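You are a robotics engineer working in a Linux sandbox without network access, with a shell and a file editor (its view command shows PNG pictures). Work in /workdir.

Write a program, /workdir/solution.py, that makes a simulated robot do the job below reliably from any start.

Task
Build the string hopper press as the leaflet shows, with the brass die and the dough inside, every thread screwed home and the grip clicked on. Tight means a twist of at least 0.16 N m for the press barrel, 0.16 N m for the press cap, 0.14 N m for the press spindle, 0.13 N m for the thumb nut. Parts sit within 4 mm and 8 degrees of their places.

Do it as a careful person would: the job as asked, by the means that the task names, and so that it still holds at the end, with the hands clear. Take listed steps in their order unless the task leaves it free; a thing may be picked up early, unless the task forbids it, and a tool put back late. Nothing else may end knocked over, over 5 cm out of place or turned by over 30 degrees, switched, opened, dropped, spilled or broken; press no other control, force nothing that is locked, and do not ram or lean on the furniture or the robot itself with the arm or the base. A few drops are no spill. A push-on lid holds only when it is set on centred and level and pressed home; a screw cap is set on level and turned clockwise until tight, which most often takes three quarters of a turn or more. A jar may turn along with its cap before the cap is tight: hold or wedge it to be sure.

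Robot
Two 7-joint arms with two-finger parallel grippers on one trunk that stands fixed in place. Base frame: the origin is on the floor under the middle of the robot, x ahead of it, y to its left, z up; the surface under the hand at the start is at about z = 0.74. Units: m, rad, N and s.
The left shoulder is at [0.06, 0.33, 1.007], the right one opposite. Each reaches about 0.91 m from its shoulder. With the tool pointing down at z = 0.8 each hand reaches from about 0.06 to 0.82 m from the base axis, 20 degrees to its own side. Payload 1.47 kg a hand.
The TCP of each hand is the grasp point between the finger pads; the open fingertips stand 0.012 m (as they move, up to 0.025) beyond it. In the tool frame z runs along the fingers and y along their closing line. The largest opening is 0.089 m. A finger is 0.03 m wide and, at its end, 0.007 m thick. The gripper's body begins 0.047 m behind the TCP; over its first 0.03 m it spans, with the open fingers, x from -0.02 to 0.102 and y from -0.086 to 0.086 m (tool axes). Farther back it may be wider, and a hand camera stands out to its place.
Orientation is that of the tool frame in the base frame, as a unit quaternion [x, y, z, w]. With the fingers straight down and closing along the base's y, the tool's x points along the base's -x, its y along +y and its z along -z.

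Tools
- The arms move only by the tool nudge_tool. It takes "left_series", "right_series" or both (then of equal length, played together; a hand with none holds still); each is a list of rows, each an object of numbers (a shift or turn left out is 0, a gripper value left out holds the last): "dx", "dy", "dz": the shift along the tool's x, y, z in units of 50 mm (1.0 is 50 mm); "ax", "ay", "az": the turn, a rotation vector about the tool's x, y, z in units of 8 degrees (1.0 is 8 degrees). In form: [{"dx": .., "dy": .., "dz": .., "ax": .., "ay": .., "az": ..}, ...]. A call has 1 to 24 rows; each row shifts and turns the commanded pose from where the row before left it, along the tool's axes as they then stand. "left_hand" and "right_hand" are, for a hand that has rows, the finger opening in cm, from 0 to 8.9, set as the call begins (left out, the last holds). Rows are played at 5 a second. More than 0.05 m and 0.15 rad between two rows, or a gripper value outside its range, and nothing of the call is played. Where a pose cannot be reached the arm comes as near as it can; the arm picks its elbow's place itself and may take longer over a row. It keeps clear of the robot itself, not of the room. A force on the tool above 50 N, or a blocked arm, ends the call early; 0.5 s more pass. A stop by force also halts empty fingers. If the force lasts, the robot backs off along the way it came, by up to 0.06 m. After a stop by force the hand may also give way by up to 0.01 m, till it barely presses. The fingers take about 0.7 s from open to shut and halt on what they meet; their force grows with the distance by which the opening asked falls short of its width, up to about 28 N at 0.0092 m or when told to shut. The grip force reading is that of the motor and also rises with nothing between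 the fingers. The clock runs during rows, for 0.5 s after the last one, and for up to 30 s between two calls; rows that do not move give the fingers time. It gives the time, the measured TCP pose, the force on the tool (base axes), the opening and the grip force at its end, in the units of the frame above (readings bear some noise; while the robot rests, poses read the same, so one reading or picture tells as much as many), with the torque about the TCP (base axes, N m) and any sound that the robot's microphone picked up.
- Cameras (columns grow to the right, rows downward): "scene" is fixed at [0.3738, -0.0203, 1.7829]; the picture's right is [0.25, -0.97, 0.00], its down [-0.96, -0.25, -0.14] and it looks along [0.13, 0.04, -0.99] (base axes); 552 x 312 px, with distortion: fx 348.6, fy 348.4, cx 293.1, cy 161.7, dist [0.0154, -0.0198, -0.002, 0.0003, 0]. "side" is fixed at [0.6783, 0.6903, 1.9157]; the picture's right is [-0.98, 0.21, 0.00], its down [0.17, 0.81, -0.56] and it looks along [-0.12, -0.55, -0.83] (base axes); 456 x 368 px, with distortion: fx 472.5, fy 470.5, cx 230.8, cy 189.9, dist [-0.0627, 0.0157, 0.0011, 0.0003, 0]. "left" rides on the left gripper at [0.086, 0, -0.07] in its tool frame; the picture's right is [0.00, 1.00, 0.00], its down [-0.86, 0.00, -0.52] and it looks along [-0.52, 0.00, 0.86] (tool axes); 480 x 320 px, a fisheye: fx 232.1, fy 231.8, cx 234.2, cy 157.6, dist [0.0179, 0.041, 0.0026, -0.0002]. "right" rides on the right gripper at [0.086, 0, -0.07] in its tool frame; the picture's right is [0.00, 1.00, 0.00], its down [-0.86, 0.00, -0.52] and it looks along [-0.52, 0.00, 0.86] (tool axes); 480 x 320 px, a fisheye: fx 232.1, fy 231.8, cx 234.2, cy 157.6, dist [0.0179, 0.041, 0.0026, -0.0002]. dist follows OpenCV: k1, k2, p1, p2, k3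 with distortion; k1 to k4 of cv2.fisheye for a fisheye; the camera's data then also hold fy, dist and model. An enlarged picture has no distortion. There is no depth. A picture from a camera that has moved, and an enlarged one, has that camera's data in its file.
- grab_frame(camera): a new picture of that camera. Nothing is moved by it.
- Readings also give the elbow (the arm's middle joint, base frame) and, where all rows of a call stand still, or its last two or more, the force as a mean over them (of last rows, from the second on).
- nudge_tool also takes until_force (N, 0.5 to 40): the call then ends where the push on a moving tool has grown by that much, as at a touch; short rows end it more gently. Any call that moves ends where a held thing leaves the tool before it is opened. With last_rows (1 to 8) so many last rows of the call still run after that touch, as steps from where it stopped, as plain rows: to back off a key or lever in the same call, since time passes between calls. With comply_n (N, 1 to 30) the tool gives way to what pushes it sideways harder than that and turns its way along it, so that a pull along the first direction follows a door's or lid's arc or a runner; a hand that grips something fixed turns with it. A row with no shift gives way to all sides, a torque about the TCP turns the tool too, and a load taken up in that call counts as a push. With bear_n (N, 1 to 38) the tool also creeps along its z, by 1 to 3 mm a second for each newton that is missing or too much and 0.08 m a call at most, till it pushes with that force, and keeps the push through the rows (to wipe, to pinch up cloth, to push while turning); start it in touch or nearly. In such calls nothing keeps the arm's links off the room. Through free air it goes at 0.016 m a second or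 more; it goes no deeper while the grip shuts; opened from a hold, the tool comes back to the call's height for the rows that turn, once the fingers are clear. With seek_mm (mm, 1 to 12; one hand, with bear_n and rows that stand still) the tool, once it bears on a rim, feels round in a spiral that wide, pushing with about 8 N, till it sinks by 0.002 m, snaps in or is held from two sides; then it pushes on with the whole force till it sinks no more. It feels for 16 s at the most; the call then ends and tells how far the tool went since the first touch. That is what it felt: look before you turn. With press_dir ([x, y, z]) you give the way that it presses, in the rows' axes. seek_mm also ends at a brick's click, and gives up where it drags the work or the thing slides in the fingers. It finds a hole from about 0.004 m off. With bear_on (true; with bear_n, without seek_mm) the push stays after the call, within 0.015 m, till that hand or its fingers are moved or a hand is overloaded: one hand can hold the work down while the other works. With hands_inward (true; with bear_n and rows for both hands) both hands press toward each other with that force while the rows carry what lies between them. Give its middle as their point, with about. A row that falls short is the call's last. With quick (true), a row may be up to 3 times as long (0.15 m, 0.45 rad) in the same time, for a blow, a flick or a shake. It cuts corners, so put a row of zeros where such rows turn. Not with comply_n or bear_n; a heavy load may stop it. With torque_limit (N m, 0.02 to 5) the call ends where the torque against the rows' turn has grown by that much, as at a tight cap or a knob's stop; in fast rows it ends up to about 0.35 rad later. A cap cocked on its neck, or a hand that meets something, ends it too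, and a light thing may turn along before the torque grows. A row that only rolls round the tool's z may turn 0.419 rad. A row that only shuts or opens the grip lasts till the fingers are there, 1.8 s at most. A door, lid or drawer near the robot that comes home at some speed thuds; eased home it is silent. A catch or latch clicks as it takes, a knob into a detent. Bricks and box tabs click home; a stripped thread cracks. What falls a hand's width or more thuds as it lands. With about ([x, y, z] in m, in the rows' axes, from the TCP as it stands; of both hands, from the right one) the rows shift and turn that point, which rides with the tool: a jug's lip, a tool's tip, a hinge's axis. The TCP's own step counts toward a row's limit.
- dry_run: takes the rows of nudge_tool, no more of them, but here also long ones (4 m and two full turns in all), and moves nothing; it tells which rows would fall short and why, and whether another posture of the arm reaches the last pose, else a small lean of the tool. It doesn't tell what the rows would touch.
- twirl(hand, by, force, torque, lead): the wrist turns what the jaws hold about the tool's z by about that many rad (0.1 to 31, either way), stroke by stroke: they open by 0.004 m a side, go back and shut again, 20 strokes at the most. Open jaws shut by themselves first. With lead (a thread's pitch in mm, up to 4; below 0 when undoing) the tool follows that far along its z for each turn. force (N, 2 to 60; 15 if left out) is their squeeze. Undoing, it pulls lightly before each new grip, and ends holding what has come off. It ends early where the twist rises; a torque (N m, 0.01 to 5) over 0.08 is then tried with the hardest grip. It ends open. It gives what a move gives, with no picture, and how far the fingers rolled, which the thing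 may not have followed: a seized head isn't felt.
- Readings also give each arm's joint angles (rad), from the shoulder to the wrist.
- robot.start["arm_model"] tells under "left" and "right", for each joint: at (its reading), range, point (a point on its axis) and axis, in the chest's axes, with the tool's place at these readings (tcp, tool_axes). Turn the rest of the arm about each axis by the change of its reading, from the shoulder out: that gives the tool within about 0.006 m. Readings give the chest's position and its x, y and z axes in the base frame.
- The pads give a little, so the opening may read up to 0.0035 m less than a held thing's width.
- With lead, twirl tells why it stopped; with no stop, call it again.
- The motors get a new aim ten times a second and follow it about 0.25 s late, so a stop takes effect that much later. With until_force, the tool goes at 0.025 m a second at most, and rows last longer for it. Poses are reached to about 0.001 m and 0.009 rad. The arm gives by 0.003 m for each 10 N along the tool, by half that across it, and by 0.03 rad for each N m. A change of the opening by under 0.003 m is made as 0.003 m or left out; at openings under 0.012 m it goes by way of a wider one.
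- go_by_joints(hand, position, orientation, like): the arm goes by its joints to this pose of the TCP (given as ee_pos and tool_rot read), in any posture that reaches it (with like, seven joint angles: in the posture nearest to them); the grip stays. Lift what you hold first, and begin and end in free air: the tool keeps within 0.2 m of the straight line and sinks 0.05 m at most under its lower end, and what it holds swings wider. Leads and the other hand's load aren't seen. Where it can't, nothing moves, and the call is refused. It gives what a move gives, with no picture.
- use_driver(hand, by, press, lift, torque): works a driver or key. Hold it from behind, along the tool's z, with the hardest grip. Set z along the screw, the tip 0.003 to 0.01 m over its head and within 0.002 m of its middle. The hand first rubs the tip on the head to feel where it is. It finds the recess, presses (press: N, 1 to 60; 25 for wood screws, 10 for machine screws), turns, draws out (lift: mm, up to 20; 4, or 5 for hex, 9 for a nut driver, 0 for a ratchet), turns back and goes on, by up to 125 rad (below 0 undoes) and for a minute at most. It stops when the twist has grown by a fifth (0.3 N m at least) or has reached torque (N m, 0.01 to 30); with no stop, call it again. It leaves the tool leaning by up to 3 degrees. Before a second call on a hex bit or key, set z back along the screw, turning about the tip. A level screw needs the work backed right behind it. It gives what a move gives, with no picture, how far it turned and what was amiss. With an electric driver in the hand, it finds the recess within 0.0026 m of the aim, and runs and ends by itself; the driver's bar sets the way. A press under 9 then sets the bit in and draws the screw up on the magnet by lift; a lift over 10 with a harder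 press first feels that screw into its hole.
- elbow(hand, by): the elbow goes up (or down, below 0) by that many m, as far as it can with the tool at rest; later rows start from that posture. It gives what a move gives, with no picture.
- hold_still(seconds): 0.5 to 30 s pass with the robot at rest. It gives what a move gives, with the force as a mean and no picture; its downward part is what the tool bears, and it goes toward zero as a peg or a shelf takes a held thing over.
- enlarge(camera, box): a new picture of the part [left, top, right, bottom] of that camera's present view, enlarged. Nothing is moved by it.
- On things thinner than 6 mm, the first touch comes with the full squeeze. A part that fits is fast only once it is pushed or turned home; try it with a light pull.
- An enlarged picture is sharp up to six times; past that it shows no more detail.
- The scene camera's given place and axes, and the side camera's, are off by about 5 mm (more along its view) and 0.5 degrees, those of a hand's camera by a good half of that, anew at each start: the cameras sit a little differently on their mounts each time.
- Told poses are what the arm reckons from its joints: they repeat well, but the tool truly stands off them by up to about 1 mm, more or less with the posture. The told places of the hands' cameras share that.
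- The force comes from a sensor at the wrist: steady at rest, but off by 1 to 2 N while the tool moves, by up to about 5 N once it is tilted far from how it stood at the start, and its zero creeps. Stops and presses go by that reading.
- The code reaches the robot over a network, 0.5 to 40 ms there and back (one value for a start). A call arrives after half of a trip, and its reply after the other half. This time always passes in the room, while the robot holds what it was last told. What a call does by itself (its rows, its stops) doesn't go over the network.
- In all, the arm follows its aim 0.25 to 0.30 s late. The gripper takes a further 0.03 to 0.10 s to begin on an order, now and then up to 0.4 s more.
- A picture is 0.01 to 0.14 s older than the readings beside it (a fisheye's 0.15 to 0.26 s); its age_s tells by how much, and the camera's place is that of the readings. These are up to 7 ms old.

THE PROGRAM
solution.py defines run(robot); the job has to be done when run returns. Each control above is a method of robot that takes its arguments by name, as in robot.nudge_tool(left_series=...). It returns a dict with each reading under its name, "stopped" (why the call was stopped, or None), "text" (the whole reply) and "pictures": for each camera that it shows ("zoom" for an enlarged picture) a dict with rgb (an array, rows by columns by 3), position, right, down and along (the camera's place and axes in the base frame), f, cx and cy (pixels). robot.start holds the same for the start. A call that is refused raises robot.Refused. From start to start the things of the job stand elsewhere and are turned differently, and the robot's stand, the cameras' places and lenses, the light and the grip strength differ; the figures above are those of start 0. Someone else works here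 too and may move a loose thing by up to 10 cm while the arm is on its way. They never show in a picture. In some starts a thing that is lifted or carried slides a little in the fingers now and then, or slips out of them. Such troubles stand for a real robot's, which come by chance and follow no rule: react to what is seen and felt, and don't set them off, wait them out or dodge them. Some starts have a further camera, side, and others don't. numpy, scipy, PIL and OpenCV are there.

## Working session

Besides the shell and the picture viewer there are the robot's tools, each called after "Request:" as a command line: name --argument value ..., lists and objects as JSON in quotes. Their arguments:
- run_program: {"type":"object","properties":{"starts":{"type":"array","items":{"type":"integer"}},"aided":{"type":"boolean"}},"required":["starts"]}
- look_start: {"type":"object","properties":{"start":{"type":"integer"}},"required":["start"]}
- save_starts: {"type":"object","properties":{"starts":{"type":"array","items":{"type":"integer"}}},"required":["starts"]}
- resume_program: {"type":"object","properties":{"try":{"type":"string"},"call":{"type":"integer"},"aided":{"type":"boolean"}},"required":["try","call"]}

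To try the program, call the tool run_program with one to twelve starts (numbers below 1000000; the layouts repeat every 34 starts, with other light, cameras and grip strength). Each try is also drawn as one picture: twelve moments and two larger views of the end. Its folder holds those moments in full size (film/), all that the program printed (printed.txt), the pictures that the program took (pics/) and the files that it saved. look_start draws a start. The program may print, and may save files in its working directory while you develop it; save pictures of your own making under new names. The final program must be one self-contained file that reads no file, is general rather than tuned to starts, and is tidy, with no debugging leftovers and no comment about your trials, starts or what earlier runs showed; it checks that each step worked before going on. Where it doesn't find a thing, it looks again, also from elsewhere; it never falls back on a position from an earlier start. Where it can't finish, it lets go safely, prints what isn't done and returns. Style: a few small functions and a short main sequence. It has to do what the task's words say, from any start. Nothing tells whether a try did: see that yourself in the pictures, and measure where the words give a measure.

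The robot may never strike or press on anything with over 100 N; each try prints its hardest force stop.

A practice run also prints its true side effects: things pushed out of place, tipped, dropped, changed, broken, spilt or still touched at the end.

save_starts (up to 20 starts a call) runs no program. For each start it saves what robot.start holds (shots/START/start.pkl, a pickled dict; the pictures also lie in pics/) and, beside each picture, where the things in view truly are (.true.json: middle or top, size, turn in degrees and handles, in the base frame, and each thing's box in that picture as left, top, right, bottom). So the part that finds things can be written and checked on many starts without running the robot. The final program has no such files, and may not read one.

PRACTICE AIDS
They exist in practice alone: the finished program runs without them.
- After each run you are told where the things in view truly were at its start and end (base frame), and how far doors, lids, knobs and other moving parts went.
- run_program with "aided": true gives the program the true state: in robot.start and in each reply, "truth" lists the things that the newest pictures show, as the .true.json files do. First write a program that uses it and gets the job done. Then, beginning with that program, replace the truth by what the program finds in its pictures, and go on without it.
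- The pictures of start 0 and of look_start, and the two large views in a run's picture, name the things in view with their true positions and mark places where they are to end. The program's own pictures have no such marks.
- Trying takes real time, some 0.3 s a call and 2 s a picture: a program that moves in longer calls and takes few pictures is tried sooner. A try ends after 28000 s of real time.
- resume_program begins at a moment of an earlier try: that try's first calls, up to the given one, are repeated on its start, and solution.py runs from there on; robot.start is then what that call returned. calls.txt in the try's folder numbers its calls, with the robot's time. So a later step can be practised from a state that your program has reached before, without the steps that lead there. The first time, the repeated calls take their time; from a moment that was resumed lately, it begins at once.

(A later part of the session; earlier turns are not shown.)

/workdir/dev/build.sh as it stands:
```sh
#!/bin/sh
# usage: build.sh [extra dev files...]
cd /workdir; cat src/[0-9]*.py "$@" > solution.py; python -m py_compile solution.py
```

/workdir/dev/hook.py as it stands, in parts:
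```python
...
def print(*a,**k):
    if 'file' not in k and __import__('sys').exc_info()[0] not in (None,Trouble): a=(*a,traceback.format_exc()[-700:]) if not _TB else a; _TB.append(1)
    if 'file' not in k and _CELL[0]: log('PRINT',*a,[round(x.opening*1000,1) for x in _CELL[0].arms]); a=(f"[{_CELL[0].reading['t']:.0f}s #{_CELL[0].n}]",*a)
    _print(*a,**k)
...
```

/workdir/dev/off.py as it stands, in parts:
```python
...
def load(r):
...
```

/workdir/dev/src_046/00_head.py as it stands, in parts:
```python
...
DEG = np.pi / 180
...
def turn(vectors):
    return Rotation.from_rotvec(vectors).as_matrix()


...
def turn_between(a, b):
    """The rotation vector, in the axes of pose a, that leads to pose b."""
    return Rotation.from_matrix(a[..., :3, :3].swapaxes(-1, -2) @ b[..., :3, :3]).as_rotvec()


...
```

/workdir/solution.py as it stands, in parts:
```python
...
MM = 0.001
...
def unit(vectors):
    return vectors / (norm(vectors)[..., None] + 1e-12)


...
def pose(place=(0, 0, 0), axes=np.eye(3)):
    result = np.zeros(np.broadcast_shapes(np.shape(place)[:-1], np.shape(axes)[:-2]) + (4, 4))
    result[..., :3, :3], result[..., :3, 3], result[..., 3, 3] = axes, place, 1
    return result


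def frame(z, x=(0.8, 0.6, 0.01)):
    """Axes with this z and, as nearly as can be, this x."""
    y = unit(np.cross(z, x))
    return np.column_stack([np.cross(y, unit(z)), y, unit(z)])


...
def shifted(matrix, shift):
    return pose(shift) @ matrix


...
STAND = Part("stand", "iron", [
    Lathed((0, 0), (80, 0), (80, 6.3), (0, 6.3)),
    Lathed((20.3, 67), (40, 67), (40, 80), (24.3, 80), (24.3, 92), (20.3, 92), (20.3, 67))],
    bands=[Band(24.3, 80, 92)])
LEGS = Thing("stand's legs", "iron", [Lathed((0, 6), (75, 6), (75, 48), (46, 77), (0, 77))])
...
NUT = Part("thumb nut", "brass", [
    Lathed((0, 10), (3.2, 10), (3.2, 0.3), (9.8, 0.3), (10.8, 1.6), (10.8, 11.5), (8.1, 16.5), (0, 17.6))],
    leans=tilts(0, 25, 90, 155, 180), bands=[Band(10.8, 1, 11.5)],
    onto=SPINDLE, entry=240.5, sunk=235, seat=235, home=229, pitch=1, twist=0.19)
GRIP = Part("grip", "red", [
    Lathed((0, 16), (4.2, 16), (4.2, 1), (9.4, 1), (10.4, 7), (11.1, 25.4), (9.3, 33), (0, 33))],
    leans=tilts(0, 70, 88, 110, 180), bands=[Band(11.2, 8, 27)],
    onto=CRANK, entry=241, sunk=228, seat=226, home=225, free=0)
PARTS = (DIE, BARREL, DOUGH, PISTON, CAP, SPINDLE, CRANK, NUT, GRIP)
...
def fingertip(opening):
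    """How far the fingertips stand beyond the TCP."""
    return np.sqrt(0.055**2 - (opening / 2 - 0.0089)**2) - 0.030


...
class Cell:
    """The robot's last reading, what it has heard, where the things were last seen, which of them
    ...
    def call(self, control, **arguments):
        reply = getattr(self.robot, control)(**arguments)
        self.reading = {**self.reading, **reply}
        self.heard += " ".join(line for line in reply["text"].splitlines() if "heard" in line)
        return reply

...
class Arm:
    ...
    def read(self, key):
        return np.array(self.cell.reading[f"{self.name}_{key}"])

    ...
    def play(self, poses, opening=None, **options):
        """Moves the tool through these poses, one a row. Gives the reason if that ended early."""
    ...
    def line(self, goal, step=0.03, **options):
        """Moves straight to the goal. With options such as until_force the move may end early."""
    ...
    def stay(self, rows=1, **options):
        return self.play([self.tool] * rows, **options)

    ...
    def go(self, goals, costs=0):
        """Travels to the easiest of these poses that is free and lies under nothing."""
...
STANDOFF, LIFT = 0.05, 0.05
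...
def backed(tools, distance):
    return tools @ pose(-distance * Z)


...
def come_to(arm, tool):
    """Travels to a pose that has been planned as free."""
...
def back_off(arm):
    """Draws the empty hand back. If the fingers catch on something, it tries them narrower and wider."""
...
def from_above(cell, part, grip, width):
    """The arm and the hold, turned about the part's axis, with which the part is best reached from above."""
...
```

Request:
run_program --starts '[105,106,107,108,109,110,111]'

```text
start 105: the program ran to its end; ended at 1278 s after 554 calls; force stops 0; side effects: none; picture: runs/057_start105/film.png
truly, at the start (base frame, m): press stand middle [0.66, 0.011, 0.796], turned 93.0 degrees; brass die middle [0.492, 0.155, 0.757], turned -168.0 degrees; rice dough roll middle [0.678, 0.265, 0.772], turned 102.0 degrees; press piston middle [0.613, 0.138, 0.76], turned 89.0 degrees; press crank middle [0.5, -0.176, 0.762], turned 150.0 degrees; press barrel middle [0.703, 0.137, 0.792], turned 89.0 degrees; press cap middle [0.594, -0.155, 0.767], turned 43.0 degrees; press spindle middle [0.674, -0.199, 0.762], turned 96.0 degrees; thumb nut middle [0.598, -0.248, 0.759], turned -142.0 degrees; crank grip middle [0.553, -0.283, 0.761], turned 147.0 degrees; steel star die middle [0.529, 0.235, 0.757], turned 89.0 degrees; beech board middle [0.616, -0.002, 0.757], turned -91.0 degrees
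truly, at the end (base frame, m): press stand middle [0.605, -0.021, 0.796], turned 93.0 degrees; brass die middle [0.606, -0.021, 0.843], turned -149.0 degrees; rice dough roll middle [0.605, -0.021, 0.872], turned 50.0 degrees; press piston middle [0.605, -0.021, 0.904], turned 91.0 degrees; press crank middle [0.582, -0.037, 0.979], turned -146.0 degrees; press barrel middle [0.605, -0.021, 0.873], turned 94.0 degrees; press cap middle [0.605, -0.021, 0.92], turned 58.0 degrees; press spindle middle [0.605, -0.021, 0.953], turned 125.0 degrees; thumb nut middle [0.605, -0.021, 0.988], turned 179.0 degrees; crank grip middle [0.558, -0.054, 0.992], turned 136.0 degrees
Trouble: stopped in row 2 (left hand): the held thing left the tool; the commanded pose is now the measured one
Trouble: stopped in row 2 (left hand): the held thing left the tool; the commanded pose is now the measured one

start 106: the program ran to its end; ended at 1168 s after 474 calls; force stops 0; side effects: none; picture: runs/057_start106/film.png
truly, at the start (base frame, m): press stand middle [0.614, 0.118, 0.796], turned -90.0 degrees; brass die middle [0.508, 0.257, 0.757], turned -152.0 degrees; rice dough roll middle [0.687, 0.439, 0.762], turned 16.0 degrees; press piston middle [0.61, 0.258, 0.76], turned 90.0 degrees; press crank middle [0.657, -0.24, 0.752], turned 135.0 degrees; press barrel middle [0.7, 0.258, 0.792], turned 90.0 degrees; press cap middle [0.604, -0.022, 0.767], turned 90.0 degrees; press spindle middle [0.609, -0.079, 0.762], turned -37.0 degrees; thumb nut middle [0.741, -0.16, 0.759], turned 11.0 degrees; crank grip middle [0.64, -0.142, 0.761], turned 28.0 degrees; steel star die middle [0.525, 0.354, 0.757], turned 90.0 degrees; beech board middle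 [0.614, 0.118, 0.757], turned -90.0 degrees
truly, at the end (base frame, m): press stand middle [0.539, 0.083, 0.796], turned -83.0 degrees; brass die middle [0.538, 0.083, 0.843], turned -161.0 degrees; rice dough roll middle [0.54, 0.082, 0.872], turned -12.0 degrees; press piston middle [0.539, 0.083, 0.904], turned 70.0 degrees; press crank middle [0.514, 0.07, 0.979], turned -153.0 degrees; press barrel middle [0.539, 0.083, 0.873], turned 55.0 degrees; press cap middle [0.539, 0.083, 0.92], turned 115.0 degrees; press spindle middle [0.539, 0.083, 0.953], turned -62.0 degrees; thumb nut middle [0.539, 0.083, 0.988], turned -1.0 degrees; crank grip middle [0.487, 0.057, 0.992], turned 155.0 degrees
Trouble: the grip is not where it was

start 107: the program ran to its end; ended at 1133 s after 469 calls; force stops 0; side effects: none; picture: runs/057_start107/film.png
truly, at the start (base frame, m): press stand middle [0.625, -0.012, 0.796], turned 178.0 degrees; brass die middle [0.551, 0.155, 0.757], turned -146.0 degrees; rice dough roll middle [0.7, 0.294, 0.772], turned 107.0 degrees; press piston middle [0.73, 0.218, 0.76], turned 126.0 degrees; press crank middle [0.452, -0.186, 0.758], turned 100.0 degrees; press barrel middle [0.711, 0.13, 0.777], turned 147.0 degrees; press cap middle [0.618, -0.215, 0.767], turned -15.0 degrees; press spindle middle [0.726, -0.166, 0.762], turned 5.0 degrees; thumb nut middle [0.712, -0.289, 0.759], turned -116.0 degrees; crank grip middle [0.546, -0.278, 0.761], turned -24.0 degrees; beech board middle [0.613, 0.003, 0.757], turned -90.0 degrees
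truly, at the end (base frame, m): press stand middle [0.604, -0.026, 0.796], turned 180.0 degrees; brass die middle [0.604, -0.026, 0.843], turned -160.0 degrees; rice dough roll middle [0.605, -0.027, 0.872], turned 103.0 degrees; press piston middle [0.605, -0.026, 0.904], turned 95.0 degrees; press crank middle [0.586, -0.004, 0.979], turned 129.0 degrees; press barrel middle [0.604, -0.026, 0.873], turned -153.0 degrees; press cap middle [0.604, -0.026, 0.92], turned -12.0 degrees; press spindle middle [0.604, -0.026, 0.953], turned 130.0 degrees; thumb nut middle [0.604, -0.026, 0.988], turned -86.0 degrees; crank grip middle [0.568, 0.019, 0.992], turned -101.0 degrees
Trouble: the grip is not where it was

start 108: the program ran to its end; ended at 1155 s after 490 calls; force stops 0; side effects: none; picture: runs/057_start108/film.png
truly, at the start (base frame, m): press stand middle [0.651, 0.005, 0.796], turned -7.0 degrees; brass die middle [0.471, 0.154, 0.757], turned -161.0 degrees; rice dough roll middle [0.603, 0.23, 0.772], turned 86.0 degrees; press piston middle [0.634, 0.142, 0.76], turned 54.0 degrees; press crank middle [0.502, -0.133, 0.762], turned -72.0 degrees; press barrel middle [0.724, 0.169, 0.777], turned 125.0 degrees; press cap middle [0.615, -0.161, 0.767], turned 11.0 degrees; press spindle middle [0.689, -0.114, 0.762], turned -173.0 degrees; thumb nut middle [0.535, -0.217, 0.759], turned 1.0 degrees; crank grip middle [0.563, -0.326, 0.751], turned 43.0 degrees; steel star die middle [0.523, 0.238, 0.757], turned 90.0 degrees; beech board middle [0.613, 0.003, 0.757], turned -90.0 degrees
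truly, at the end (base frame, m): press stand middle [0.601, -0.018, 0.796], turned -7.0 degrees; brass die middle [0.602, -0.017, 0.843], turned -132.0 degrees; rice dough roll middle [0.601, -0.018, 0.872], turned 97.0 degrees; press piston middle [0.601, -0.018, 0.904], turned 50.0 degrees; press crank middle [0.574, -0.011, 0.979], turned 166.0 degrees; press barrel middle [0.601, -0.018, 0.873], turned -133.0 degrees; press cap middle [0.601, -0.018, 0.92], turned 42.0 degrees; press spindle middle [0.601, -0.018, 0.953], turned 77.0 degrees; thumb nut middle [0.601, -0.018, 0.988], turned -11.0 degrees; crank grip middle [0.545, -0.004, 0.992], turned -86.0 degrees

start 109: the program ran to its end; ended at 1340 s after 603 calls; force stops 0; side effects: none; picture: runs/057_start109/film.png
truly, at the start (base frame, m): press stand middle [0.688, 0.049, 0.796], turned 85.0 degrees; brass die middle [0.58, 0.238, 0.757], turned -90.0 degrees; rice dough roll middle [0.722, 0.353, 0.772], turned 45.0 degrees; press piston middle [0.653, 0.178, 0.76], turned 160.0 degrees; press crank middle [0.506, 0.232, 0.759], turned 58.0 degrees; press barrel middle [0.751, 0.209, 0.792], turned 89.0 degrees; press cap middle [0.673, -0.092, 0.767], turned 24.0 degrees; press spindle middle [0.799, -0.081, 0.761], turned 6.0 degrees; thumb nut middle [0.61, -0.262, 0.749], turned 166.0 degrees; crank grip middle [0.737, -0.279, 0.751], turned 96.0 degrees; steel star die middle [0.578, 0.307, 0.757], turned 89.0 degrees; green napkin middle [0.638, -0.514, 0.763], its own corners [[0.653, -0.517, 0.741], [0.671, -0.41, 0.741], [0.606, -0.445, 0.754], [0.621, -0.633, 0.741]], 23% lying open
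truly, at the end (base frame, m): press stand middle [0.593, 0.009, 0.796], turned 72.0 degrees; brass die middle [0.593, 0.009, 0.843], turned -94.0 degrees; rice dough roll middle [0.595, 0.01, 0.872], turned -13.0 degrees; press piston middle [0.592, 0.01, 0.904], turned 155.0 degrees; press crank middle [0.565, 0.005, 0.979], turned -172.0 degrees; press barrel middle [0.593, 0.009, 0.873], turned 39.0 degrees; press cap middle [0.593, 0.009, 0.92], turned 30.0 degrees; press spindle middle [0.593, 0.009, 0.953], turned -82.0 degrees; thumb nut middle [0.593, 0.009, 0.988], turned -175.0 degrees; crank grip middle [0.536, 0.001, 0.992], turned 87.0 degrees
Trouble: stopped in row 13 (left hand): the held thing left the tool; the commanded pose is now the measured one
Trouble: stopped in row 5 (left hand): the held thing left the tool; the commanded pose is now the measured one
Trouble: stopped (left hand): the held thing left the tool; the commanded pose is now the measured one
Trouble: stopped in row 5 (left hand): the held thing left the tool; the commanded pose is now the measured one

start 110: the program ran to its end; ended at 1147 s after 475 calls; force stops 0; side effects: none; picture: runs/057_start110/film.png
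truly, at the start (base frame, m): press stand middle [0.663, 0.003, 0.796], turned -90.0 degrees; brass die middle [0.516, 0.16, 0.757], turned 99.0 degrees; rice dough roll middle [0.71, 0.266, 0.772], turned -157.0 degrees; press piston middle [0.678, 0.133, 0.76], turned 131.0 degrees; press crank middle [0.501, -0.204, 0.756], turned -89.0 degrees; press barrel middle [0.764, 0.172, 0.777], turned 35.0 degrees; press cap middle [0.666, -0.131, 0.767], turned 118.0 degrees; press spindle middle [0.776, -0.091, 0.762], turned -87.0 degrees; thumb nut middle [0.647, -0.337, 0.749], turned -61.0 degrees; crank grip middle [0.554, -0.138, 0.761], turned 110.0 degrees
truly, at the end (base frame, m): press stand middle [0.602, -0.016, 0.796], turned -92.0 degrees; brass die middle [0.602, -0.015, 0.843], turned 50.0 degrees; rice dough roll middle [0.603, -0.017, 0.872], turned -162.0 degrees; press piston middle [0.602, -0.016, 0.904], turned 113.0 degrees; press crank middle [0.585, 0.007, 0.979], turned 126.0 degrees; press barrel middle [0.602, -0.016, 0.873], turned -118.0 degrees; press cap middle [0.602, -0.016, 0.92], turned 128.0 degrees; press spindle middle [0.602, -0.016, 0.953], turned -53.0 degrees; thumb nut middle [0.602, -0.016, 0.988], turned -30.0 degrees; crank grip middle [0.568, 0.03, 0.992], turned 136.0 degrees

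start 111: the program ran to its end; ended at 1250 s after 531 calls; force stops 0; side effects: none; picture: runs/057_start111/film.png
truly, at the start (base frame, m): press stand middle [0.663, 0.003, 0.796], turned -90.0 degrees; brass die middle [0.586, 0.133, 0.757], turned -80.0 degrees; rice dough roll middle [0.719, 0.357, 0.76], turned 1.0 degrees; press piston middle [0.791, 0.037, 0.76], turned -41.0 degrees; press crank middle [0.645, -0.227, 0.762], turned 87.0 degrees; press barrel middle [0.742, 0.196, 0.777], turned -60.0 degrees; press cap middle [0.683, -0.123, 0.767], turned 96.0 degrees; press spindle middle [0.795, -0.081, 0.762], turned -175.0 degrees; thumb nut middle [0.566, -0.261, 0.759], turned 168.0 degrees; crank grip middle [0.802, -0.23, 0.761], turned -115.0 degrees; steel star die middle [0.573, 0.238, 0.757], turned 90.0 degrees; beech board middle [0.663, 0.003, 0.757], turned -90.0 degrees
truly, at the end (base frame, m): press stand middle [0.602, -0.019, 0.796], turned -90.0 degrees; brass die middle [0.601, -0.019, 0.843], turned -84.0 degrees; rice dough roll middle [0.603, -0.02, 0.872], turned -127.0 degrees; press piston middle [0.602, -0.019, 0.904], turned -71.0 degrees; press crank middle [0.574, -0.023, 0.979], turned -171.0 degrees; press barrel middle [0.602, -0.019, 0.873], turned 75.0 degrees; press cap middle [0.602, -0.019, 0.92], turned 93.0 degrees; press spindle middle [0.602, -0.019, 0.953], turned 100.0 degrees; thumb nut middle [0.602, -0.019, 0.988], turned 146.0 degrees; crank grip middle [0.545, -0.028, 0.992], turned -101.0 degrees
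```

View /workdir/runs/057_start109/film.png

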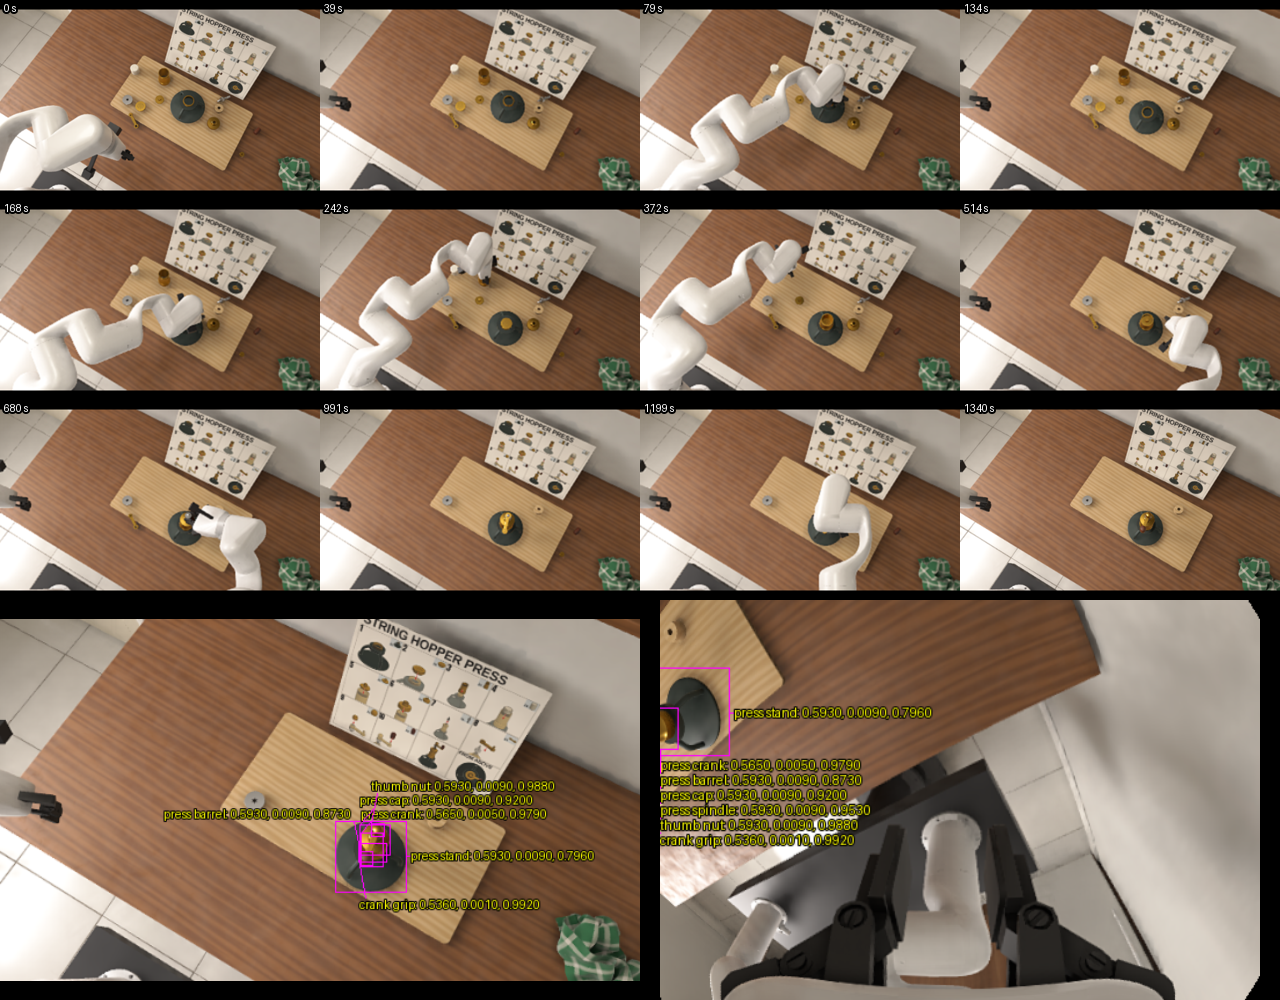

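```bash
cd /workdir; ls runs/057_start109 runs/057_start109/film; ls runs/057_start109/pics | tail -8; for r in runs/057_*; do ls $r/pics/*.png | tail -3 | head -1; done; cat dev/montage.py
```

```text
runs/057_start109:
calls.txt
film
film.png
pics
printed.txt
solution.py

runs/057_start109/film:
00_0s.png
01_39s.png
02_79s.png
03_134s.png
04_168s.png
05_242s.png
06_372s.png
07_514s.png
08_680s.png
09_991s.png
10_1199s.png
11_1340s.png
630_zoom.json
630_zoom.png
641_zoom.json
641_zoom.png
644_zoom.json
644_zoom.png
648_zoom.json
648_zoom.png
runs/057_start105/pics/589_zoom.png
runs/057_start106/pics/511_zoom.png
runs/057_start107/pics/504_zoom.png
runs/057_start108/pics/522_zoom.png
runs/057_start109/pics/641_zoom.png
runs/057_start110/pics/513_zoom.png
runs/057_start111/pics/564_zoom.png
import sys, pickle, numpy as np, cv2
from PIL import Image
def mont(files,out,cols,scale=1):
    ims=[np.array(Image.open(f).convert('RGB')) for f in files]
    ims=[cv2.resize(i,None,fx=scale,fy=scale,interpolation=cv2.INTER_CUBIC) for i in ims]
    h=max(i.shape[0] for i in ims); w=max(i.shape[1] for i in ims)
    rows=(len(ims)+cols-1)//cols
    M=np.zeros((rows*h,cols*w,3),np.uint8)
    for k,i in enumerate(ims):
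        M[k//cols*h:k//cols*h+i.shape[0],k%cols*w:k%cols*w+i.shape[1]]=i
    Image.fromarray(M).save(out)
if __name__=='__main__':
    mont(sys.argv[4:],sys.argv[1],int(sys.argv[2]),float(sys.argv[3]))
```

```bash
cd /workdir; python dev/montage.py dev/m.png 4 0.55 $(for r in runs/057_*; do ls $r/pics/*.png | tail -2 | head -1; done)
```

```text
(no output)
```

View /workdir/dev/m.png

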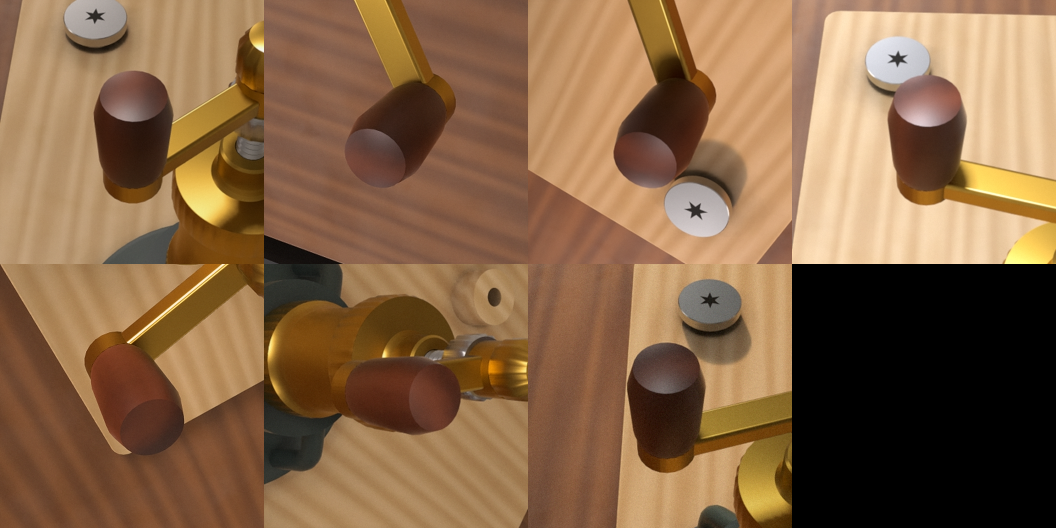

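Request:
run_program --starts '[112,113,114,115,116,117,118]'

```text
start 112: the program ran to its end; ended at 1132 s after 457 calls; force stops 0; side effects: none; picture: runs/058_start112/film.png
truly, at the start (base frame, m): press stand middle [0.663, 0.053, 0.796], turned -90.0 degrees; brass die middle [0.508, 0.189, 0.755], turned -137.0 degrees; rice dough roll middle [0.73, 0.406, 0.76], turned -7.0 degrees; press piston middle [0.645, 0.182, 0.76], turned 54.0 degrees; press crank middle [0.57, -0.16, 0.762], turned -77.0 degrees; press barrel middle [0.748, 0.193, 0.792], turned 90.0 degrees; press cap middle [0.769, -0.161, 0.767], turned 99.0 degrees; press spindle middle [0.75, -0.055, 0.762], turned 11.0 degrees; thumb nut middle [0.514, -0.127, 0.759], turned -56.0 degrees; crank grip middle [0.775, -0.272, 0.751], turned 143.0 degrees; steel star die middle [0.573, 0.288, 0.757], turned 90.0 degrees; beech board middle [0.663, 0.053, 0.757], turned -90.0 degrees
truly, at the end (base frame, m): press stand middle [0.591, 0.006, 0.796], turned -87.0 degrees; brass die middle [0.592, 0.007, 0.843], turned -58.0 degrees; rice dough roll middle [0.59, 0.005, 0.872], turned -46.0 degrees; press piston middle [0.591, 0.006, 0.904], turned 37.0 degrees; press crank middle [0.576, 0.03, 0.979], turned 123.0 degrees; press barrel middle [0.591, 0.006, 0.873], turned 46.0 degrees; press cap middle [0.591, 0.007, 0.92], turned 137.0 degrees; press spindle middle [0.591, 0.007, 0.953], turned -57.0 degrees; thumb nut middle [0.591, 0.007, 0.988], turned -34.0 degrees; crank grip middle [0.56, 0.055, 0.992], turned -40.0 degrees

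start 113: the program ran to its end; ended at 1153 s after 477 calls; force stops 0; side effects: none; picture: runs/058_start113/film.png
truly, at the start (base frame, m): press stand middle [0.713, -0.097, 0.796], turned -90.0 degrees; brass die middle [0.553, -0.251, 0.754], turned -6.0 degrees; rice dough roll middle [0.718, 0.227, 0.762], turned -114.0 degrees; press piston middle [0.699, 0.069, 0.76], turned -168.0 degrees; press crank middle [0.594, -0.306, 0.762], turned -179.0 degrees; press barrel middle [0.827, 0.075, 0.777], turned 92.0 degrees; press cap middle [0.713, -0.251, 0.767], turned -137.0 degrees; press spindle middle [0.837, -0.071, 0.762], turned -173.0 degrees; thumb nut middle [0.641, -0.239, 0.759], turned -178.0 degrees; crank grip middle [0.838, -0.359, 0.761], turned -35.0 degrees; steel star die middle [0.623, 0.138, 0.757], turned 90.0 degrees
truly, at the end (base frame, m): press stand middle [0.633, -0.077, 0.796], turned -93.0 degrees; brass die middle [0.634, -0.077, 0.843], turned -61.0 degrees; rice dough roll middle [0.633, -0.079, 0.872], turned -179.0 degrees; press piston middle [0.633, -0.078, 0.904], turned -168.0 degrees; press crank middle [0.608, -0.091, 0.979], turned -153.0 degrees; press barrel middle [0.633, -0.077, 0.873], turned -171.0 degrees; press cap middle [0.633, -0.077, 0.92], turned -110.0 degrees; press spindle middle [0.633, -0.077, 0.953], turned 118.0 degrees; thumb nut middle [0.633, -0.077, 0.988], turned -159.0 degrees; crank grip middle [0.582, -0.104, 0.992], turned -109.0 degrees

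start 114: the program ran to its end; ended at 1142 s after 478 calls; force stops 0; side effects: none; picture: runs/058_start114/film.png
truly, at the start (base frame, m): press stand middle [0.679, 0.045, 0.796], turned -174.0 degrees; brass die middle [0.542, 0.194, 0.757], turned 86.0 degrees; rice dough roll middle [0.651, 0.386, 0.762], turned -56.0 degrees; press piston middle [0.636, 0.175, 0.76], turned 34.0 degrees; press crank middle [0.513, -0.1, 0.762], turned -90.0 degrees; press barrel middle [0.729, 0.217, 0.777], turned 97.0 degrees; press cap middle [0.601, -0.149, 0.767], turned 107.0 degrees; press spindle middle [0.726, -0.118, 0.762], turned 44.0 degrees; thumb nut middle [0.595, -0.232, 0.759], turned 102.0 degrees; crank grip middle [0.688, -0.203, 0.761], turned -64.0 degrees; beech board middle [0.613, 0.053, 0.757], turned -90.0 degrees; steel star die middle [0.523, 0.288, 0.757], turned 90.0 degrees
truly, at the end (base frame, m): press stand middle [0.594, 0.0, 0.796], turned -174.0 degrees; brass die middle [0.595, -0.001, 0.843], turned 46.0 degrees; rice dough roll middle [0.594, 0.0, 0.872], turned -113.0 degrees; press piston middle [0.594, 0.001, 0.904], turned 35.0 degrees; press crank middle [0.582, 0.025, 0.979], turned 115.0 degrees; press barrel middle [0.594, 0.0, 0.873], turned -101.0 degrees; press cap middle [0.594, 0.0, 0.92], turned 126.0 degrees; press spindle middle [0.594, 0.0, 0.953], turned 116.0 degrees; thumb nut middle [0.594, 0.0, 0.988], turned 95.0 degrees; crank grip middle [0.57, 0.052, 0.992], turned 165.0 degrees

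start 115: the program ran to its end; ended at 1202 s after 521 calls; force stops 0; side effects: none; picture: runs/058_start115/film.png
truly, at the start (base frame, m): press stand middle [0.641, 0.001, 0.796], turned 78.0 degrees; brass die middle [0.544, 0.156, 0.757], turned -172.0 degrees; rice dough roll middle [0.655, 0.274, 0.772], turned -56.0 degrees; press piston middle [0.608, 0.143, 0.76], turned 90.0 degrees; press crank middle [0.598, -0.328, 0.752], turned 35.0 degrees; press barrel middle [0.698, 0.143, 0.792], turned 90.0 degrees; press cap middle [0.595, -0.169, 0.767], turned -167.0 degrees; press spindle middle [0.73, -0.18, 0.762], turned 62.0 degrees; thumb nut middle [0.728, -0.282, 0.759], turned 3.0 degrees; crank grip middle [0.63, -0.235, 0.761], turned 111.0 degrees; steel star die middle [0.523, 0.238, 0.757], turned 90.0 degrees; beech board middle [0.613, 0.003, 0.757], turned -90.0 degrees
truly, at the end (base frame, m): press stand middle [0.601, -0.014, 0.796], turned 84.0 degrees; brass die middle [0.601, -0.014, 0.843], turned -159.0 degrees; rice dough roll middle [0.601, -0.015, 0.872], turned -101.0 degrees; press piston middle [0.601, -0.013, 0.904], turned 97.0 degrees; press crank middle [0.573, -0.02, 0.979], turned -167.0 degrees; press barrel middle [0.601, -0.014, 0.873], turned 63.0 degrees; press cap middle [0.601, -0.014, 0.92], turned -149.0 degrees; press spindle middle [0.601, -0.014, 0.953], turned 103.0 degrees; thumb nut middle [0.601, -0.014, 0.988], turned 47.0 degrees; crank grip middle [0.545, -0.027, 0.992], turned 116.0 degrees
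Trouble: the fingers missed the brass die
Trouble: stopped in row 5 (right hand): the held thing left the tool; the commanded pose is now the measured one

start 116: the program ran to its end; ended at 1299 s after 557 calls; force stops 0; side effects: none; picture: runs/058_start116/film.png
truly, at the start (base frame, m): press stand middle [0.672, -0.048, 0.796], turned 89.0 degrees; brass die middle [0.479, 0.093, 0.757], turned 166.0 degrees; rice dough roll middle [0.66, 0.273, 0.762], turned -54.0 degrees; press piston middle [0.627, 0.137, 0.76], turned -9.0 degrees; press crank middle [0.53, -0.215, 0.762], turned -52.0 degrees; press barrel middle [0.724, 0.095, 0.777], turned -42.0 degrees; press cap middle [0.603, -0.187, 0.767], turned 90.0 degrees; press spindle middle [0.685, -0.241, 0.762], turned 67.0 degrees; thumb nut middle [0.651, -0.318, 0.759], turned 123.0 degrees; crank grip middle [0.578, -0.343, 0.761], turned -174.0 degrees; steel star die middle [0.523, 0.188, 0.757], turned 90.0 degrees
truly, at the end (base frame, m): press stand middle [0.613, -0.04, 0.796], turned 83.0 degrees; brass die middle [0.613, -0.04, 0.843], turned 178.0 degrees; rice dough roll middle [0.611, -0.039, 0.872], turned -51.0 degrees; press piston middle [0.612, -0.04, 0.904], turned -15.0 degrees; press crank middle [0.598, -0.015, 0.979], turned 120.0 degrees; press barrel middle [0.613, -0.04, 0.873], turned -106.0 degrees; press cap middle [0.613, -0.04, 0.92], turned 82.0 degrees; press spindle middle [0.613, -0.04, 0.953], turned 121.0 degrees; thumb nut middle [0.613, -0.04, 0.988], turned 142.0 degrees; crank grip middle [0.583, 0.01, 0.992], turned -31.0 degrees
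Trouble: stopped in row 3 (left hand): the held thing left the tool; the commanded pose is now the measured one
Trouble: stopped in row 3 (left hand): the held thing left the tool; the commanded pose is now the measured one
Trouble: the crank is not where it was

start 117: the program ran to its end; ended at 1251 s after 531 calls; force stops 0; side effects: none; picture: runs/058_start117/film.png
truly, at the start (base frame, m): press stand middle [0.605, 0.033, 0.796], turned -87.0 degrees; brass die middle [0.538, 0.178, 0.757], turned -128.0 degrees; rice dough roll middle [0.668, 0.274, 0.772], turned 112.0 degrees; press piston middle [0.734, 0.064, 0.76], turned -6.0 degrees; press crank middle [0.467, -0.147, 0.762], turned 26.0 degrees; press barrel middle [0.67, 0.204, 0.777], turned 122.0 degrees; press cap middle [0.602, -0.107, 0.767], turned 93.0 degrees; press spindle middle [0.729, -0.008, 0.762], turned -116.0 degrees; thumb nut middle [0.727, -0.224, 0.759], turned -38.0 degrees; crank grip middle [0.608, -0.263, 0.761], turned 117.0 degrees; steel star die middle [0.503, 0.263, 0.757], turned 93.0 degrees; beech board middle [0.605, 0.033, 0.757], turned -87.0 degrees
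truly, at the end (base frame, m): press stand middle [0.578, 0.027, 0.796], turned -87.0 degrees; brass die middle [0.579, 0.027, 0.843], turned -141.0 degrees; rice dough roll middle [0.579, 0.026, 0.872], turned 90.0 degrees; press piston middle [0.578, 0.028, 0.904], turned 25.0 degrees; press crank middle [0.55, 0.026, 0.979], turned -179.0 degrees; press barrel middle [0.578, 0.027, 0.873], turned 91.0 degrees; press cap middle [0.578, 0.027, 0.92], turned 106.0 degrees; press spindle middle [0.578, 0.027, 0.953], turned 92.0 degrees; thumb nut middle [0.578, 0.027, 0.988], turned -25.0 degrees; crank grip middle [0.52, 0.026, 0.992], turned 170.0 degrees
Trouble: stopped in row 5 (right hand): the held thing left the tool; the commanded pose is now the measured one

start 118: the program ran to its end; ended at 1176 s after 492 calls; force stops 0; side effects: none; picture: runs/058_start118/film.png
truly, at the start (base frame, m): press stand middle [0.613, -0.047, 0.796], turned -90.0 degrees; brass die middle [0.523, 0.088, 0.757], turned 90.0 degrees; rice dough roll middle [0.721, 0.178, 0.772], turned 161.0 degrees; press piston middle [0.638, 0.161, 0.76], turned 83.0 degrees; press crank middle [0.72, -0.297, 0.762], turned 57.0 degrees; press barrel middle [0.741, 0.098, 0.777], turned -93.0 degrees; press cap middle [0.62, -0.227, 0.767], turned 1.0 degrees; press spindle middle [0.756, -0.019, 0.762], turned -164.0 degrees; thumb nut middle [0.653, -0.366, 0.75], turned 178.0 degrees; crank grip middle [0.684, -0.389, 0.751], turned -93.0 degrees; beech board middle [0.613, -0.047, 0.757], turned -90.0 degrees
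truly, at the end (base frame, m): press stand middle [0.613, -0.047, 0.796], turned -90.0 degrees; brass die middle [0.612, -0.047, 0.843], turned 44.0 degrees; rice dough roll middle [0.613, -0.047, 0.872], turned 157.0 degrees; press piston middle [0.613, -0.047, 0.904], turned 37.0 degrees; press crank middle [0.587, -0.036, 0.979], turned 156.0 degrees; press barrel middle [0.613, -0.047, 0.873], turned 40.0 degrees; press cap middle [0.613, -0.047, 0.92], turned 6.0 degrees; press spindle middle [0.613, -0.047, 0.953], turned -114.0 degrees; thumb nut middle [0.613, -0.047, 0.988], turned 122.0 degrees; crank grip middle [0.56, -0.024, 0.992], turned -92.0 degrees
```

```bash
cd /workdir; cat > dev/probe4.py <<'EOF'


def run(robot):
    import pickle
    np.set_printoptions(precision=3,suppress=True,linewidth=200)
    class R:
        Refused=robot.Refused; start=pickle.load(open('/workdir/shots/87/start.pkl','rb'))
        def __getattr__(s,k): return getattr(robot,k)
    cell=Cell(R()); cell.reading={**cell.reading,**robot.start}
    def truth(): return {x['name']:x for x in robot.grab_frame(camera='scene')['truth']}
    def yaws():
        t=truth(); return [t.get(n,{}).get('yaw') for n in ('press stand','press barrel','press cap','press spindle','press crank','thumb nut')]
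    t=truth(); ax=np.array([*t['press stand']['centre'][:2],0.75]); g=np.array([*t['crank grip']['centre'][:2],0.975])
    out=unit((g-ax)*(X+Y)); way=np.cross(Z,out)
    cell.places.update({STAND:pose(ax),LEGS:pose(ax),**{p:pose(ax+p.home*MM*Z,frame(Z,out)) for p in PARTS},GRIP:pose(g)})
    band=NUT.bands[0]
    arm,hold=from_above(cell,NUT,pose((band.low+1.5)*MM*Z+fingertip(2*band.radius*MM)*Z,frame(-Z,X)),2*band.radius*MM)
    arm.stay(opening=hold.opening); goal=cell.places[NUT]@hold.grip; come_to(arm,backed(goal,STANDOFF)); arm.line(goal,step=0.005)
    print(yaws())
    text=cell.call("twirl",hand=arm.name,by=-0.5,force=20,torque=0.14,lead=-1)["text"]
    print('undo nut 0.14',[l[:60] for l in text.splitlines() if 'rolled' in l or 'stopped' in l],yaws())
    back_off(arm); arm.stay(opening=0)
    at=g+Z*(0.024+fingertip(0))-way*0.03
    arm.go(np.array([pose(at+0.05*Z,frame(-Z,s*out)) for s in (1,-1)])); arm.line(shifted(arm.tool,-0.05*Z),step=0.01)
    arm.stay(4); f0=arm.read('mean force'); t0=arm.tool; n=0; log=[]
    for k in range(70):
        arm.play([shifted(arm.tool,way*(0.0004 if n else 0.0007))]*4)
        f=(arm.read('mean force')-f0)@-way
        if f>0.8 or n: n+=1; log.append((round(float((arm.tool-t0)[:3,3]@way*1000),1),round(float(f*0.058),2)))
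        if n>12 or f>8: break
    print('baseline',f0,'(mm, N m)',log,yaws())
    arm.line(t0); arm.line(shifted(t0,0.05*Z))
EOF
sh dev/build.sh dev/probe4.py
```

```text
(no output)
```

Request:
resume_program --try "058_start113" --call 477 --aided true

```text
start 113: the program ran to its end; ended at 1225 s after 49 calls; force stops 0; side effects: none; picture: runs/059_start113/film.png
truly, at the start (base frame, m): press stand middle [0.713, -0.097, 0.796], turned -90.0 degrees; brass die middle [0.553, -0.251, 0.754], turned -6.0 degrees; rice dough roll middle [0.718, 0.227, 0.762], turned -114.0 degrees; press piston middle [0.699, 0.069, 0.76], turned -168.0 degrees; press crank middle [0.594, -0.306, 0.762], turned -179.0 degrees; press barrel middle [0.827, 0.075, 0.777], turned 92.0 degrees; press cap middle [0.713, -0.251, 0.767], turned -137.0 degrees; press spindle middle [0.837, -0.071, 0.762], turned -173.0 degrees; thumb nut middle [0.641, -0.239, 0.759], turned -178.0 degrees; crank grip middle [0.838, -0.359, 0.761], turned -35.0 degrees; steel star die middle [0.623, 0.138, 0.757], turned 90.0 degrees
truly, at the end (base frame, m): press stand middle [0.633, -0.078, 0.796], turned -93.0 degrees; brass die middle [0.634, -0.077, 0.843], turned -61.0 degrees; rice dough roll middle [0.634, -0.079, 0.872], turned -179.0 degrees; press piston middle [0.633, -0.078, 0.904], turned -168.0 degrees; press crank middle [0.611, -0.095, 0.979], turned -142.0 degrees; press barrel middle [0.633, -0.078, 0.873], turned -171.0 degrees; press cap middle [0.633, -0.078, 0.92], turned -110.0 degrees; press spindle middle [0.633, -0.078, 0.953], turned 128.0 degrees; thumb nut middle [0.633, -0.078, 0.988], turned -149.0 degrees; crank grip middle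 [0.588, -0.113, 0.992], turned -98.0 degrees; beech board middle [0.713, -0.097, 0.757], turned -90.0 degrees; steel star die middle [0.623, 0.138, 0.757], turned 90.0 degrees
[-93.0, -171.0, -110.0, 118.0, -153.0, -159.0]
undo nut 0.14 ['fingers rolled: 0.0', 'stopped: the twist at the wrist rose to the torque asked for'] [-93.0, -171.0, -110.0, 126.0, -145.0, -151.0]
baseline [ 0.62  0.12 -0.56] (mm, N m) [(14.9, 0.06), (15.0, 0.08), (15.2, 0.15), (15.2, 0.16), (15.3, 0.16), (15.4, 0.25), (15.4, 0.24), (15.6, 0.24), (16.6, 0.26), (16.7, 0.26), (16.7, 0.25), (18.1, 0.25), (18.2, 0.24)] [-93.0, -171.0, -110.0, 128.0, -142.0, -149.0]
```

Request:
resume_program --try "058_start118" --call 492 --aided true

```text
start 118: the program ran to its end; ended at 1246 s after 50 calls; force stops 0; side effects: none; picture: runs/060_start118/film.png
truly, at the start (base frame, m): press stand middle [0.613, -0.047, 0.796], turned -90.0 degrees; brass die middle [0.523, 0.088, 0.757], turned 90.0 degrees; rice dough roll middle [0.721, 0.178, 0.772], turned 161.0 degrees; press piston middle [0.638, 0.161, 0.76], turned 83.0 degrees; press crank middle [0.72, -0.297, 0.762], turned 57.0 degrees; press barrel middle [0.741, 0.098, 0.777], turned -93.0 degrees; press cap middle [0.62, -0.227, 0.767], turned 1.0 degrees; press spindle middle [0.756, -0.019, 0.762], turned -164.0 degrees; thumb nut middle [0.653, -0.366, 0.75], turned 178.0 degrees; crank grip middle [0.684, -0.389, 0.751], turned -93.0 degrees; beech board middle [0.613, -0.047, 0.757], turned -90.0 degrees
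truly, at the end (base frame, m): press stand middle [0.613, -0.047, 0.796], turned -90.0 degrees; brass die middle [0.612, -0.047, 0.843], turned 44.0 degrees; rice dough roll middle [0.613, -0.048, 0.872], turned 157.0 degrees; press piston middle [0.613, -0.047, 0.904], turned 37.0 degrees; press crank middle [0.585, -0.041, 0.979], turned 166.0 degrees; press barrel middle [0.613, -0.047, 0.873], turned 40.0 degrees; press cap middle [0.613, -0.047, 0.92], turned 6.0 degrees; press spindle middle [0.613, -0.047, 0.953], turned -111.0 degrees; thumb nut middle [0.613, -0.047, 0.988], turned 154.0 degrees; crank grip middle [0.556, -0.033, 0.992], turned -81.0 degrees; beech board middle [0.613, -0.047, 0.757], turned -90.0 degrees; steel star die middle [0.523, 0.188, 0.757], turned 90.0 degrees; string hopper press leaflet middle [0.883, -0.047, 0.873], turned -90.0 degrees
[-90.0, 40.0, 6.0, -114.0, 156.0, 122.0]
undo nut 0.14 ['fingers rolled: -0.506'] [-90.0, 40.0, 6.0, -114.0, 156.0, 151.0]
baseline [-0.24  0.35  0.4 ] (mm, N m) [(15.5, 0.1), (15.7, 0.16), (15.7, 0.17), (15.7, 0.16), (16.5, 0.24), (16.6, 0.23), (17.3, 0.26), (17.3, 0.25), (18.1, 0.25), (18.1, 0.25), (18.4, 0.26), (18.5, 0.25), (19.3, 0.25)] [-90.0, 40.0, 6.0, -111.0, 167.0, 154.0]
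```

```bash
cd /workdir; python - <<'EOF'
s=open('dev/probe4.py').read()
a=s.index('    text=cell.call("twirl"')
s=s[:a]+'''    SIGN=-1
    for T in (0.07,0.10,0.12,0.14,0.16,0.18,0.20,0.22,0.24,0.27):
        arm.stay(3,opening=0); arm.stay(3); t0=arm.tool
        m0=np.mean([cell.call('hold_still',seconds=0.5)[arm.name+'_moment'][2] for _ in range(3)])
        st=arm.play([t0@pose(axes=turn(Z*SIGN*0.006*k)) for k in range(1,25)],torque_limit=T)
        m=arm.read('moment')[2]-m0; a=turn_between(t0,arm.tool)[2]
        arm.stay(3,opening=hold.opening)
        print(T,'rolled deg',round(a/DEG,1),'m',round(m,2),(st or 'NO STOP')[:22],yaws()[3:])
        if not st: break
    back_off(arm)
'''
open('dev/probe5.py','w').write(s)
EOF
sh dev/build.sh dev/probe5.py
```

```text
(no output)
```

Request:
resume_program --try "058_start118" --call 492 --aided true

```text
start 118: the program ran to its end; ended at 1230 s after 46 calls; force stops 0; side effects: none; picture: runs/061_start118/film.png
truly, at the start (base frame, m): press stand middle [0.613, -0.047, 0.796], turned -90.0 degrees; brass die middle [0.523, 0.088, 0.757], turned 90.0 degrees; rice dough roll middle [0.721, 0.178, 0.772], turned 161.0 degrees; press piston middle [0.638, 0.161, 0.76], turned 83.0 degrees; press crank middle [0.72, -0.297, 0.762], turned 57.0 degrees; press barrel middle [0.741, 0.098, 0.777], turned -93.0 degrees; press cap middle [0.62, -0.227, 0.767], turned 1.0 degrees; press spindle middle [0.756, -0.019, 0.762], turned -164.0 degrees; thumb nut middle [0.653, -0.366, 0.75], turned 178.0 degrees; crank grip middle [0.684, -0.389, 0.751], turned -93.0 degrees; beech board middle [0.613, -0.047, 0.757], turned -90.0 degrees
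truly, at the end (base frame, m): press stand middle [0.613, -0.047, 0.796], turned -90.0 degrees; press crank middle [0.587, -0.036, 0.979], turned 156.0 degrees; press barrel middle [0.613, -0.047, 0.873], turned 40.0 degrees; press cap middle [0.613, -0.047, 0.92], turned 6.0 degrees; press spindle middle [0.613, -0.047, 0.953], turned -113.0 degrees; thumb nut middle [0.613, -0.047, 0.988], turned 131.0 degrees; crank grip middle [0.56, -0.024, 0.992], turned -92.0 degrees; beech board middle [0.613, -0.047, 0.757], turned -90.0 degrees; string hopper press leaflet middle [0.883, -0.047, 0.873], turned -90.0 degrees; steel star die middle [0.523, 0.188, 0.757], turned 90.0 degrees
[-90.0, 40.0, 6.0, -114.0, 156.0, 122.0]
0.07 rolled deg -0.2 m -0.01 stopped in row 3 (righ [-114.0, 156.0, 122.0]
0.1 rolled deg -0.4 m 0.02 stopped in row 3 (righ [-114.0, 156.0, 123.0]
0.12 rolled deg -0.1 m 0.01 stopped in row 3 (righ [-114.0, 156.0, 123.0]
0.14 rolled deg -0.5 m 0.01 stopped in row 4 (righ [-114.0, 156.0, 123.0]
0.16 rolled deg -8.0 m -0.04 NO STOP [-113.0, 156.0, 131.0]
```

```bash
cd /workdir; python - <<'EOF'
s=open('dev/probe5.py').read()
s=s.replace("    SIGN=-1\n",'''    for T in (0.26,):
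        text=cell.call("twirl",hand=arm.name,by=1.5,force=20,torque=T,lead=1)["text"]
        print('snug',T,[l[:60] for l in text.splitlines() if 'rolled' in l or 'stopped' in l or 'heard' in l],yaws())
    SIGN=-1
''').replace("(0.07,0.10,0.12,0.14,0.16,0.18,0.20,0.22,0.24,0.27)","(0.14,0.17,0.20,0.23,0.26,0.29)")
open('dev/probe6.py','w').write(s)
EOF
sh dev/build.sh dev/probe6.py; grep -h "grasp" runs/0[45]*/log.txt | awk '$8>22 && $8<40{print int($8)}' | sort | uniq -c | tr '\n' ';'
```

```text
     14 22;      7 23;      9 24;     26 25;     32 26;    187 27;    125 28;
```

Request:
resume_program --try "058_start118" --call 492 --aided true

```text
start 118: the program ran to its end; ended at 1248 s after 48 calls; force stops 0; side effects: none; picture: runs/062_start118/film.png
truly, at the start (base frame, m): press stand middle [0.613, -0.047, 0.796], turned -90.0 degrees; brass die middle [0.523, 0.088, 0.757], turned 90.0 degrees; rice dough roll middle [0.721, 0.178, 0.772], turned 161.0 degrees; press piston middle [0.638, 0.161, 0.76], turned 83.0 degrees; press crank middle [0.72, -0.297, 0.762], turned 57.0 degrees; press barrel middle [0.741, 0.098, 0.777], turned -93.0 degrees; press cap middle [0.62, -0.227, 0.767], turned 1.0 degrees; press spindle middle [0.756, -0.019, 0.762], turned -164.0 degrees; thumb nut middle [0.653, -0.366, 0.75], turned 178.0 degrees; crank grip middle [0.684, -0.389, 0.751], turned -93.0 degrees; beech board middle [0.613, -0.047, 0.757], turned -90.0 degrees
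truly, at the end (base frame, m): press stand middle [0.613, -0.047, 0.796], turned -90.0 degrees; press crank middle [0.586, -0.038, 0.979], turned 160.0 degrees; press barrel middle [0.613, -0.047, 0.873], turned 40.0 degrees; press cap middle [0.613, -0.047, 0.92], turned 5.0 degrees; press spindle middle [0.613, -0.047, 0.953], turned -109.0 degrees; thumb nut middle [0.613, -0.047, 0.988], turned 120.0 degrees; crank grip middle [0.559, -0.028, 0.992], turned -87.0 degrees; beech board middle [0.613, -0.047, 0.757], turned -90.0 degrees; string hopper press leaflet middle [0.883, -0.047, 0.873], turned -90.0 degrees; steel star die middle [0.523, 0.188, 0.757], turned 90.0 degrees
[-90.0, 40.0, 6.0, -114.0, 156.0, 122.0]
snug 0.26 ['fingers rolled: 0.192', 'stopped: the twist at the wrist rose to the torque asked for'] [-90.0, 40.0, 5.0, -116.0, 154.0, 112.0]
0.14 rolled deg -2.9 m 0.08 stopped in row 11 (rig [-116.0, 154.0, 112.0]
0.17 rolled deg -0.2 m -0.02 stopped in row 4 (righ [-116.0, 154.0, 112.0]
0.2 rolled deg -0.5 m 0.07 stopped in row 4 (righ [-116.0, 154.0, 113.0]
0.23 rolled deg -0.7 m -0.02 stopped in row 4 (righ [-115.0, 154.0, 113.0]
0.26 rolled deg -7.8 m -0.2 NO STOP [-109.0, 160.0, 120.0]
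```

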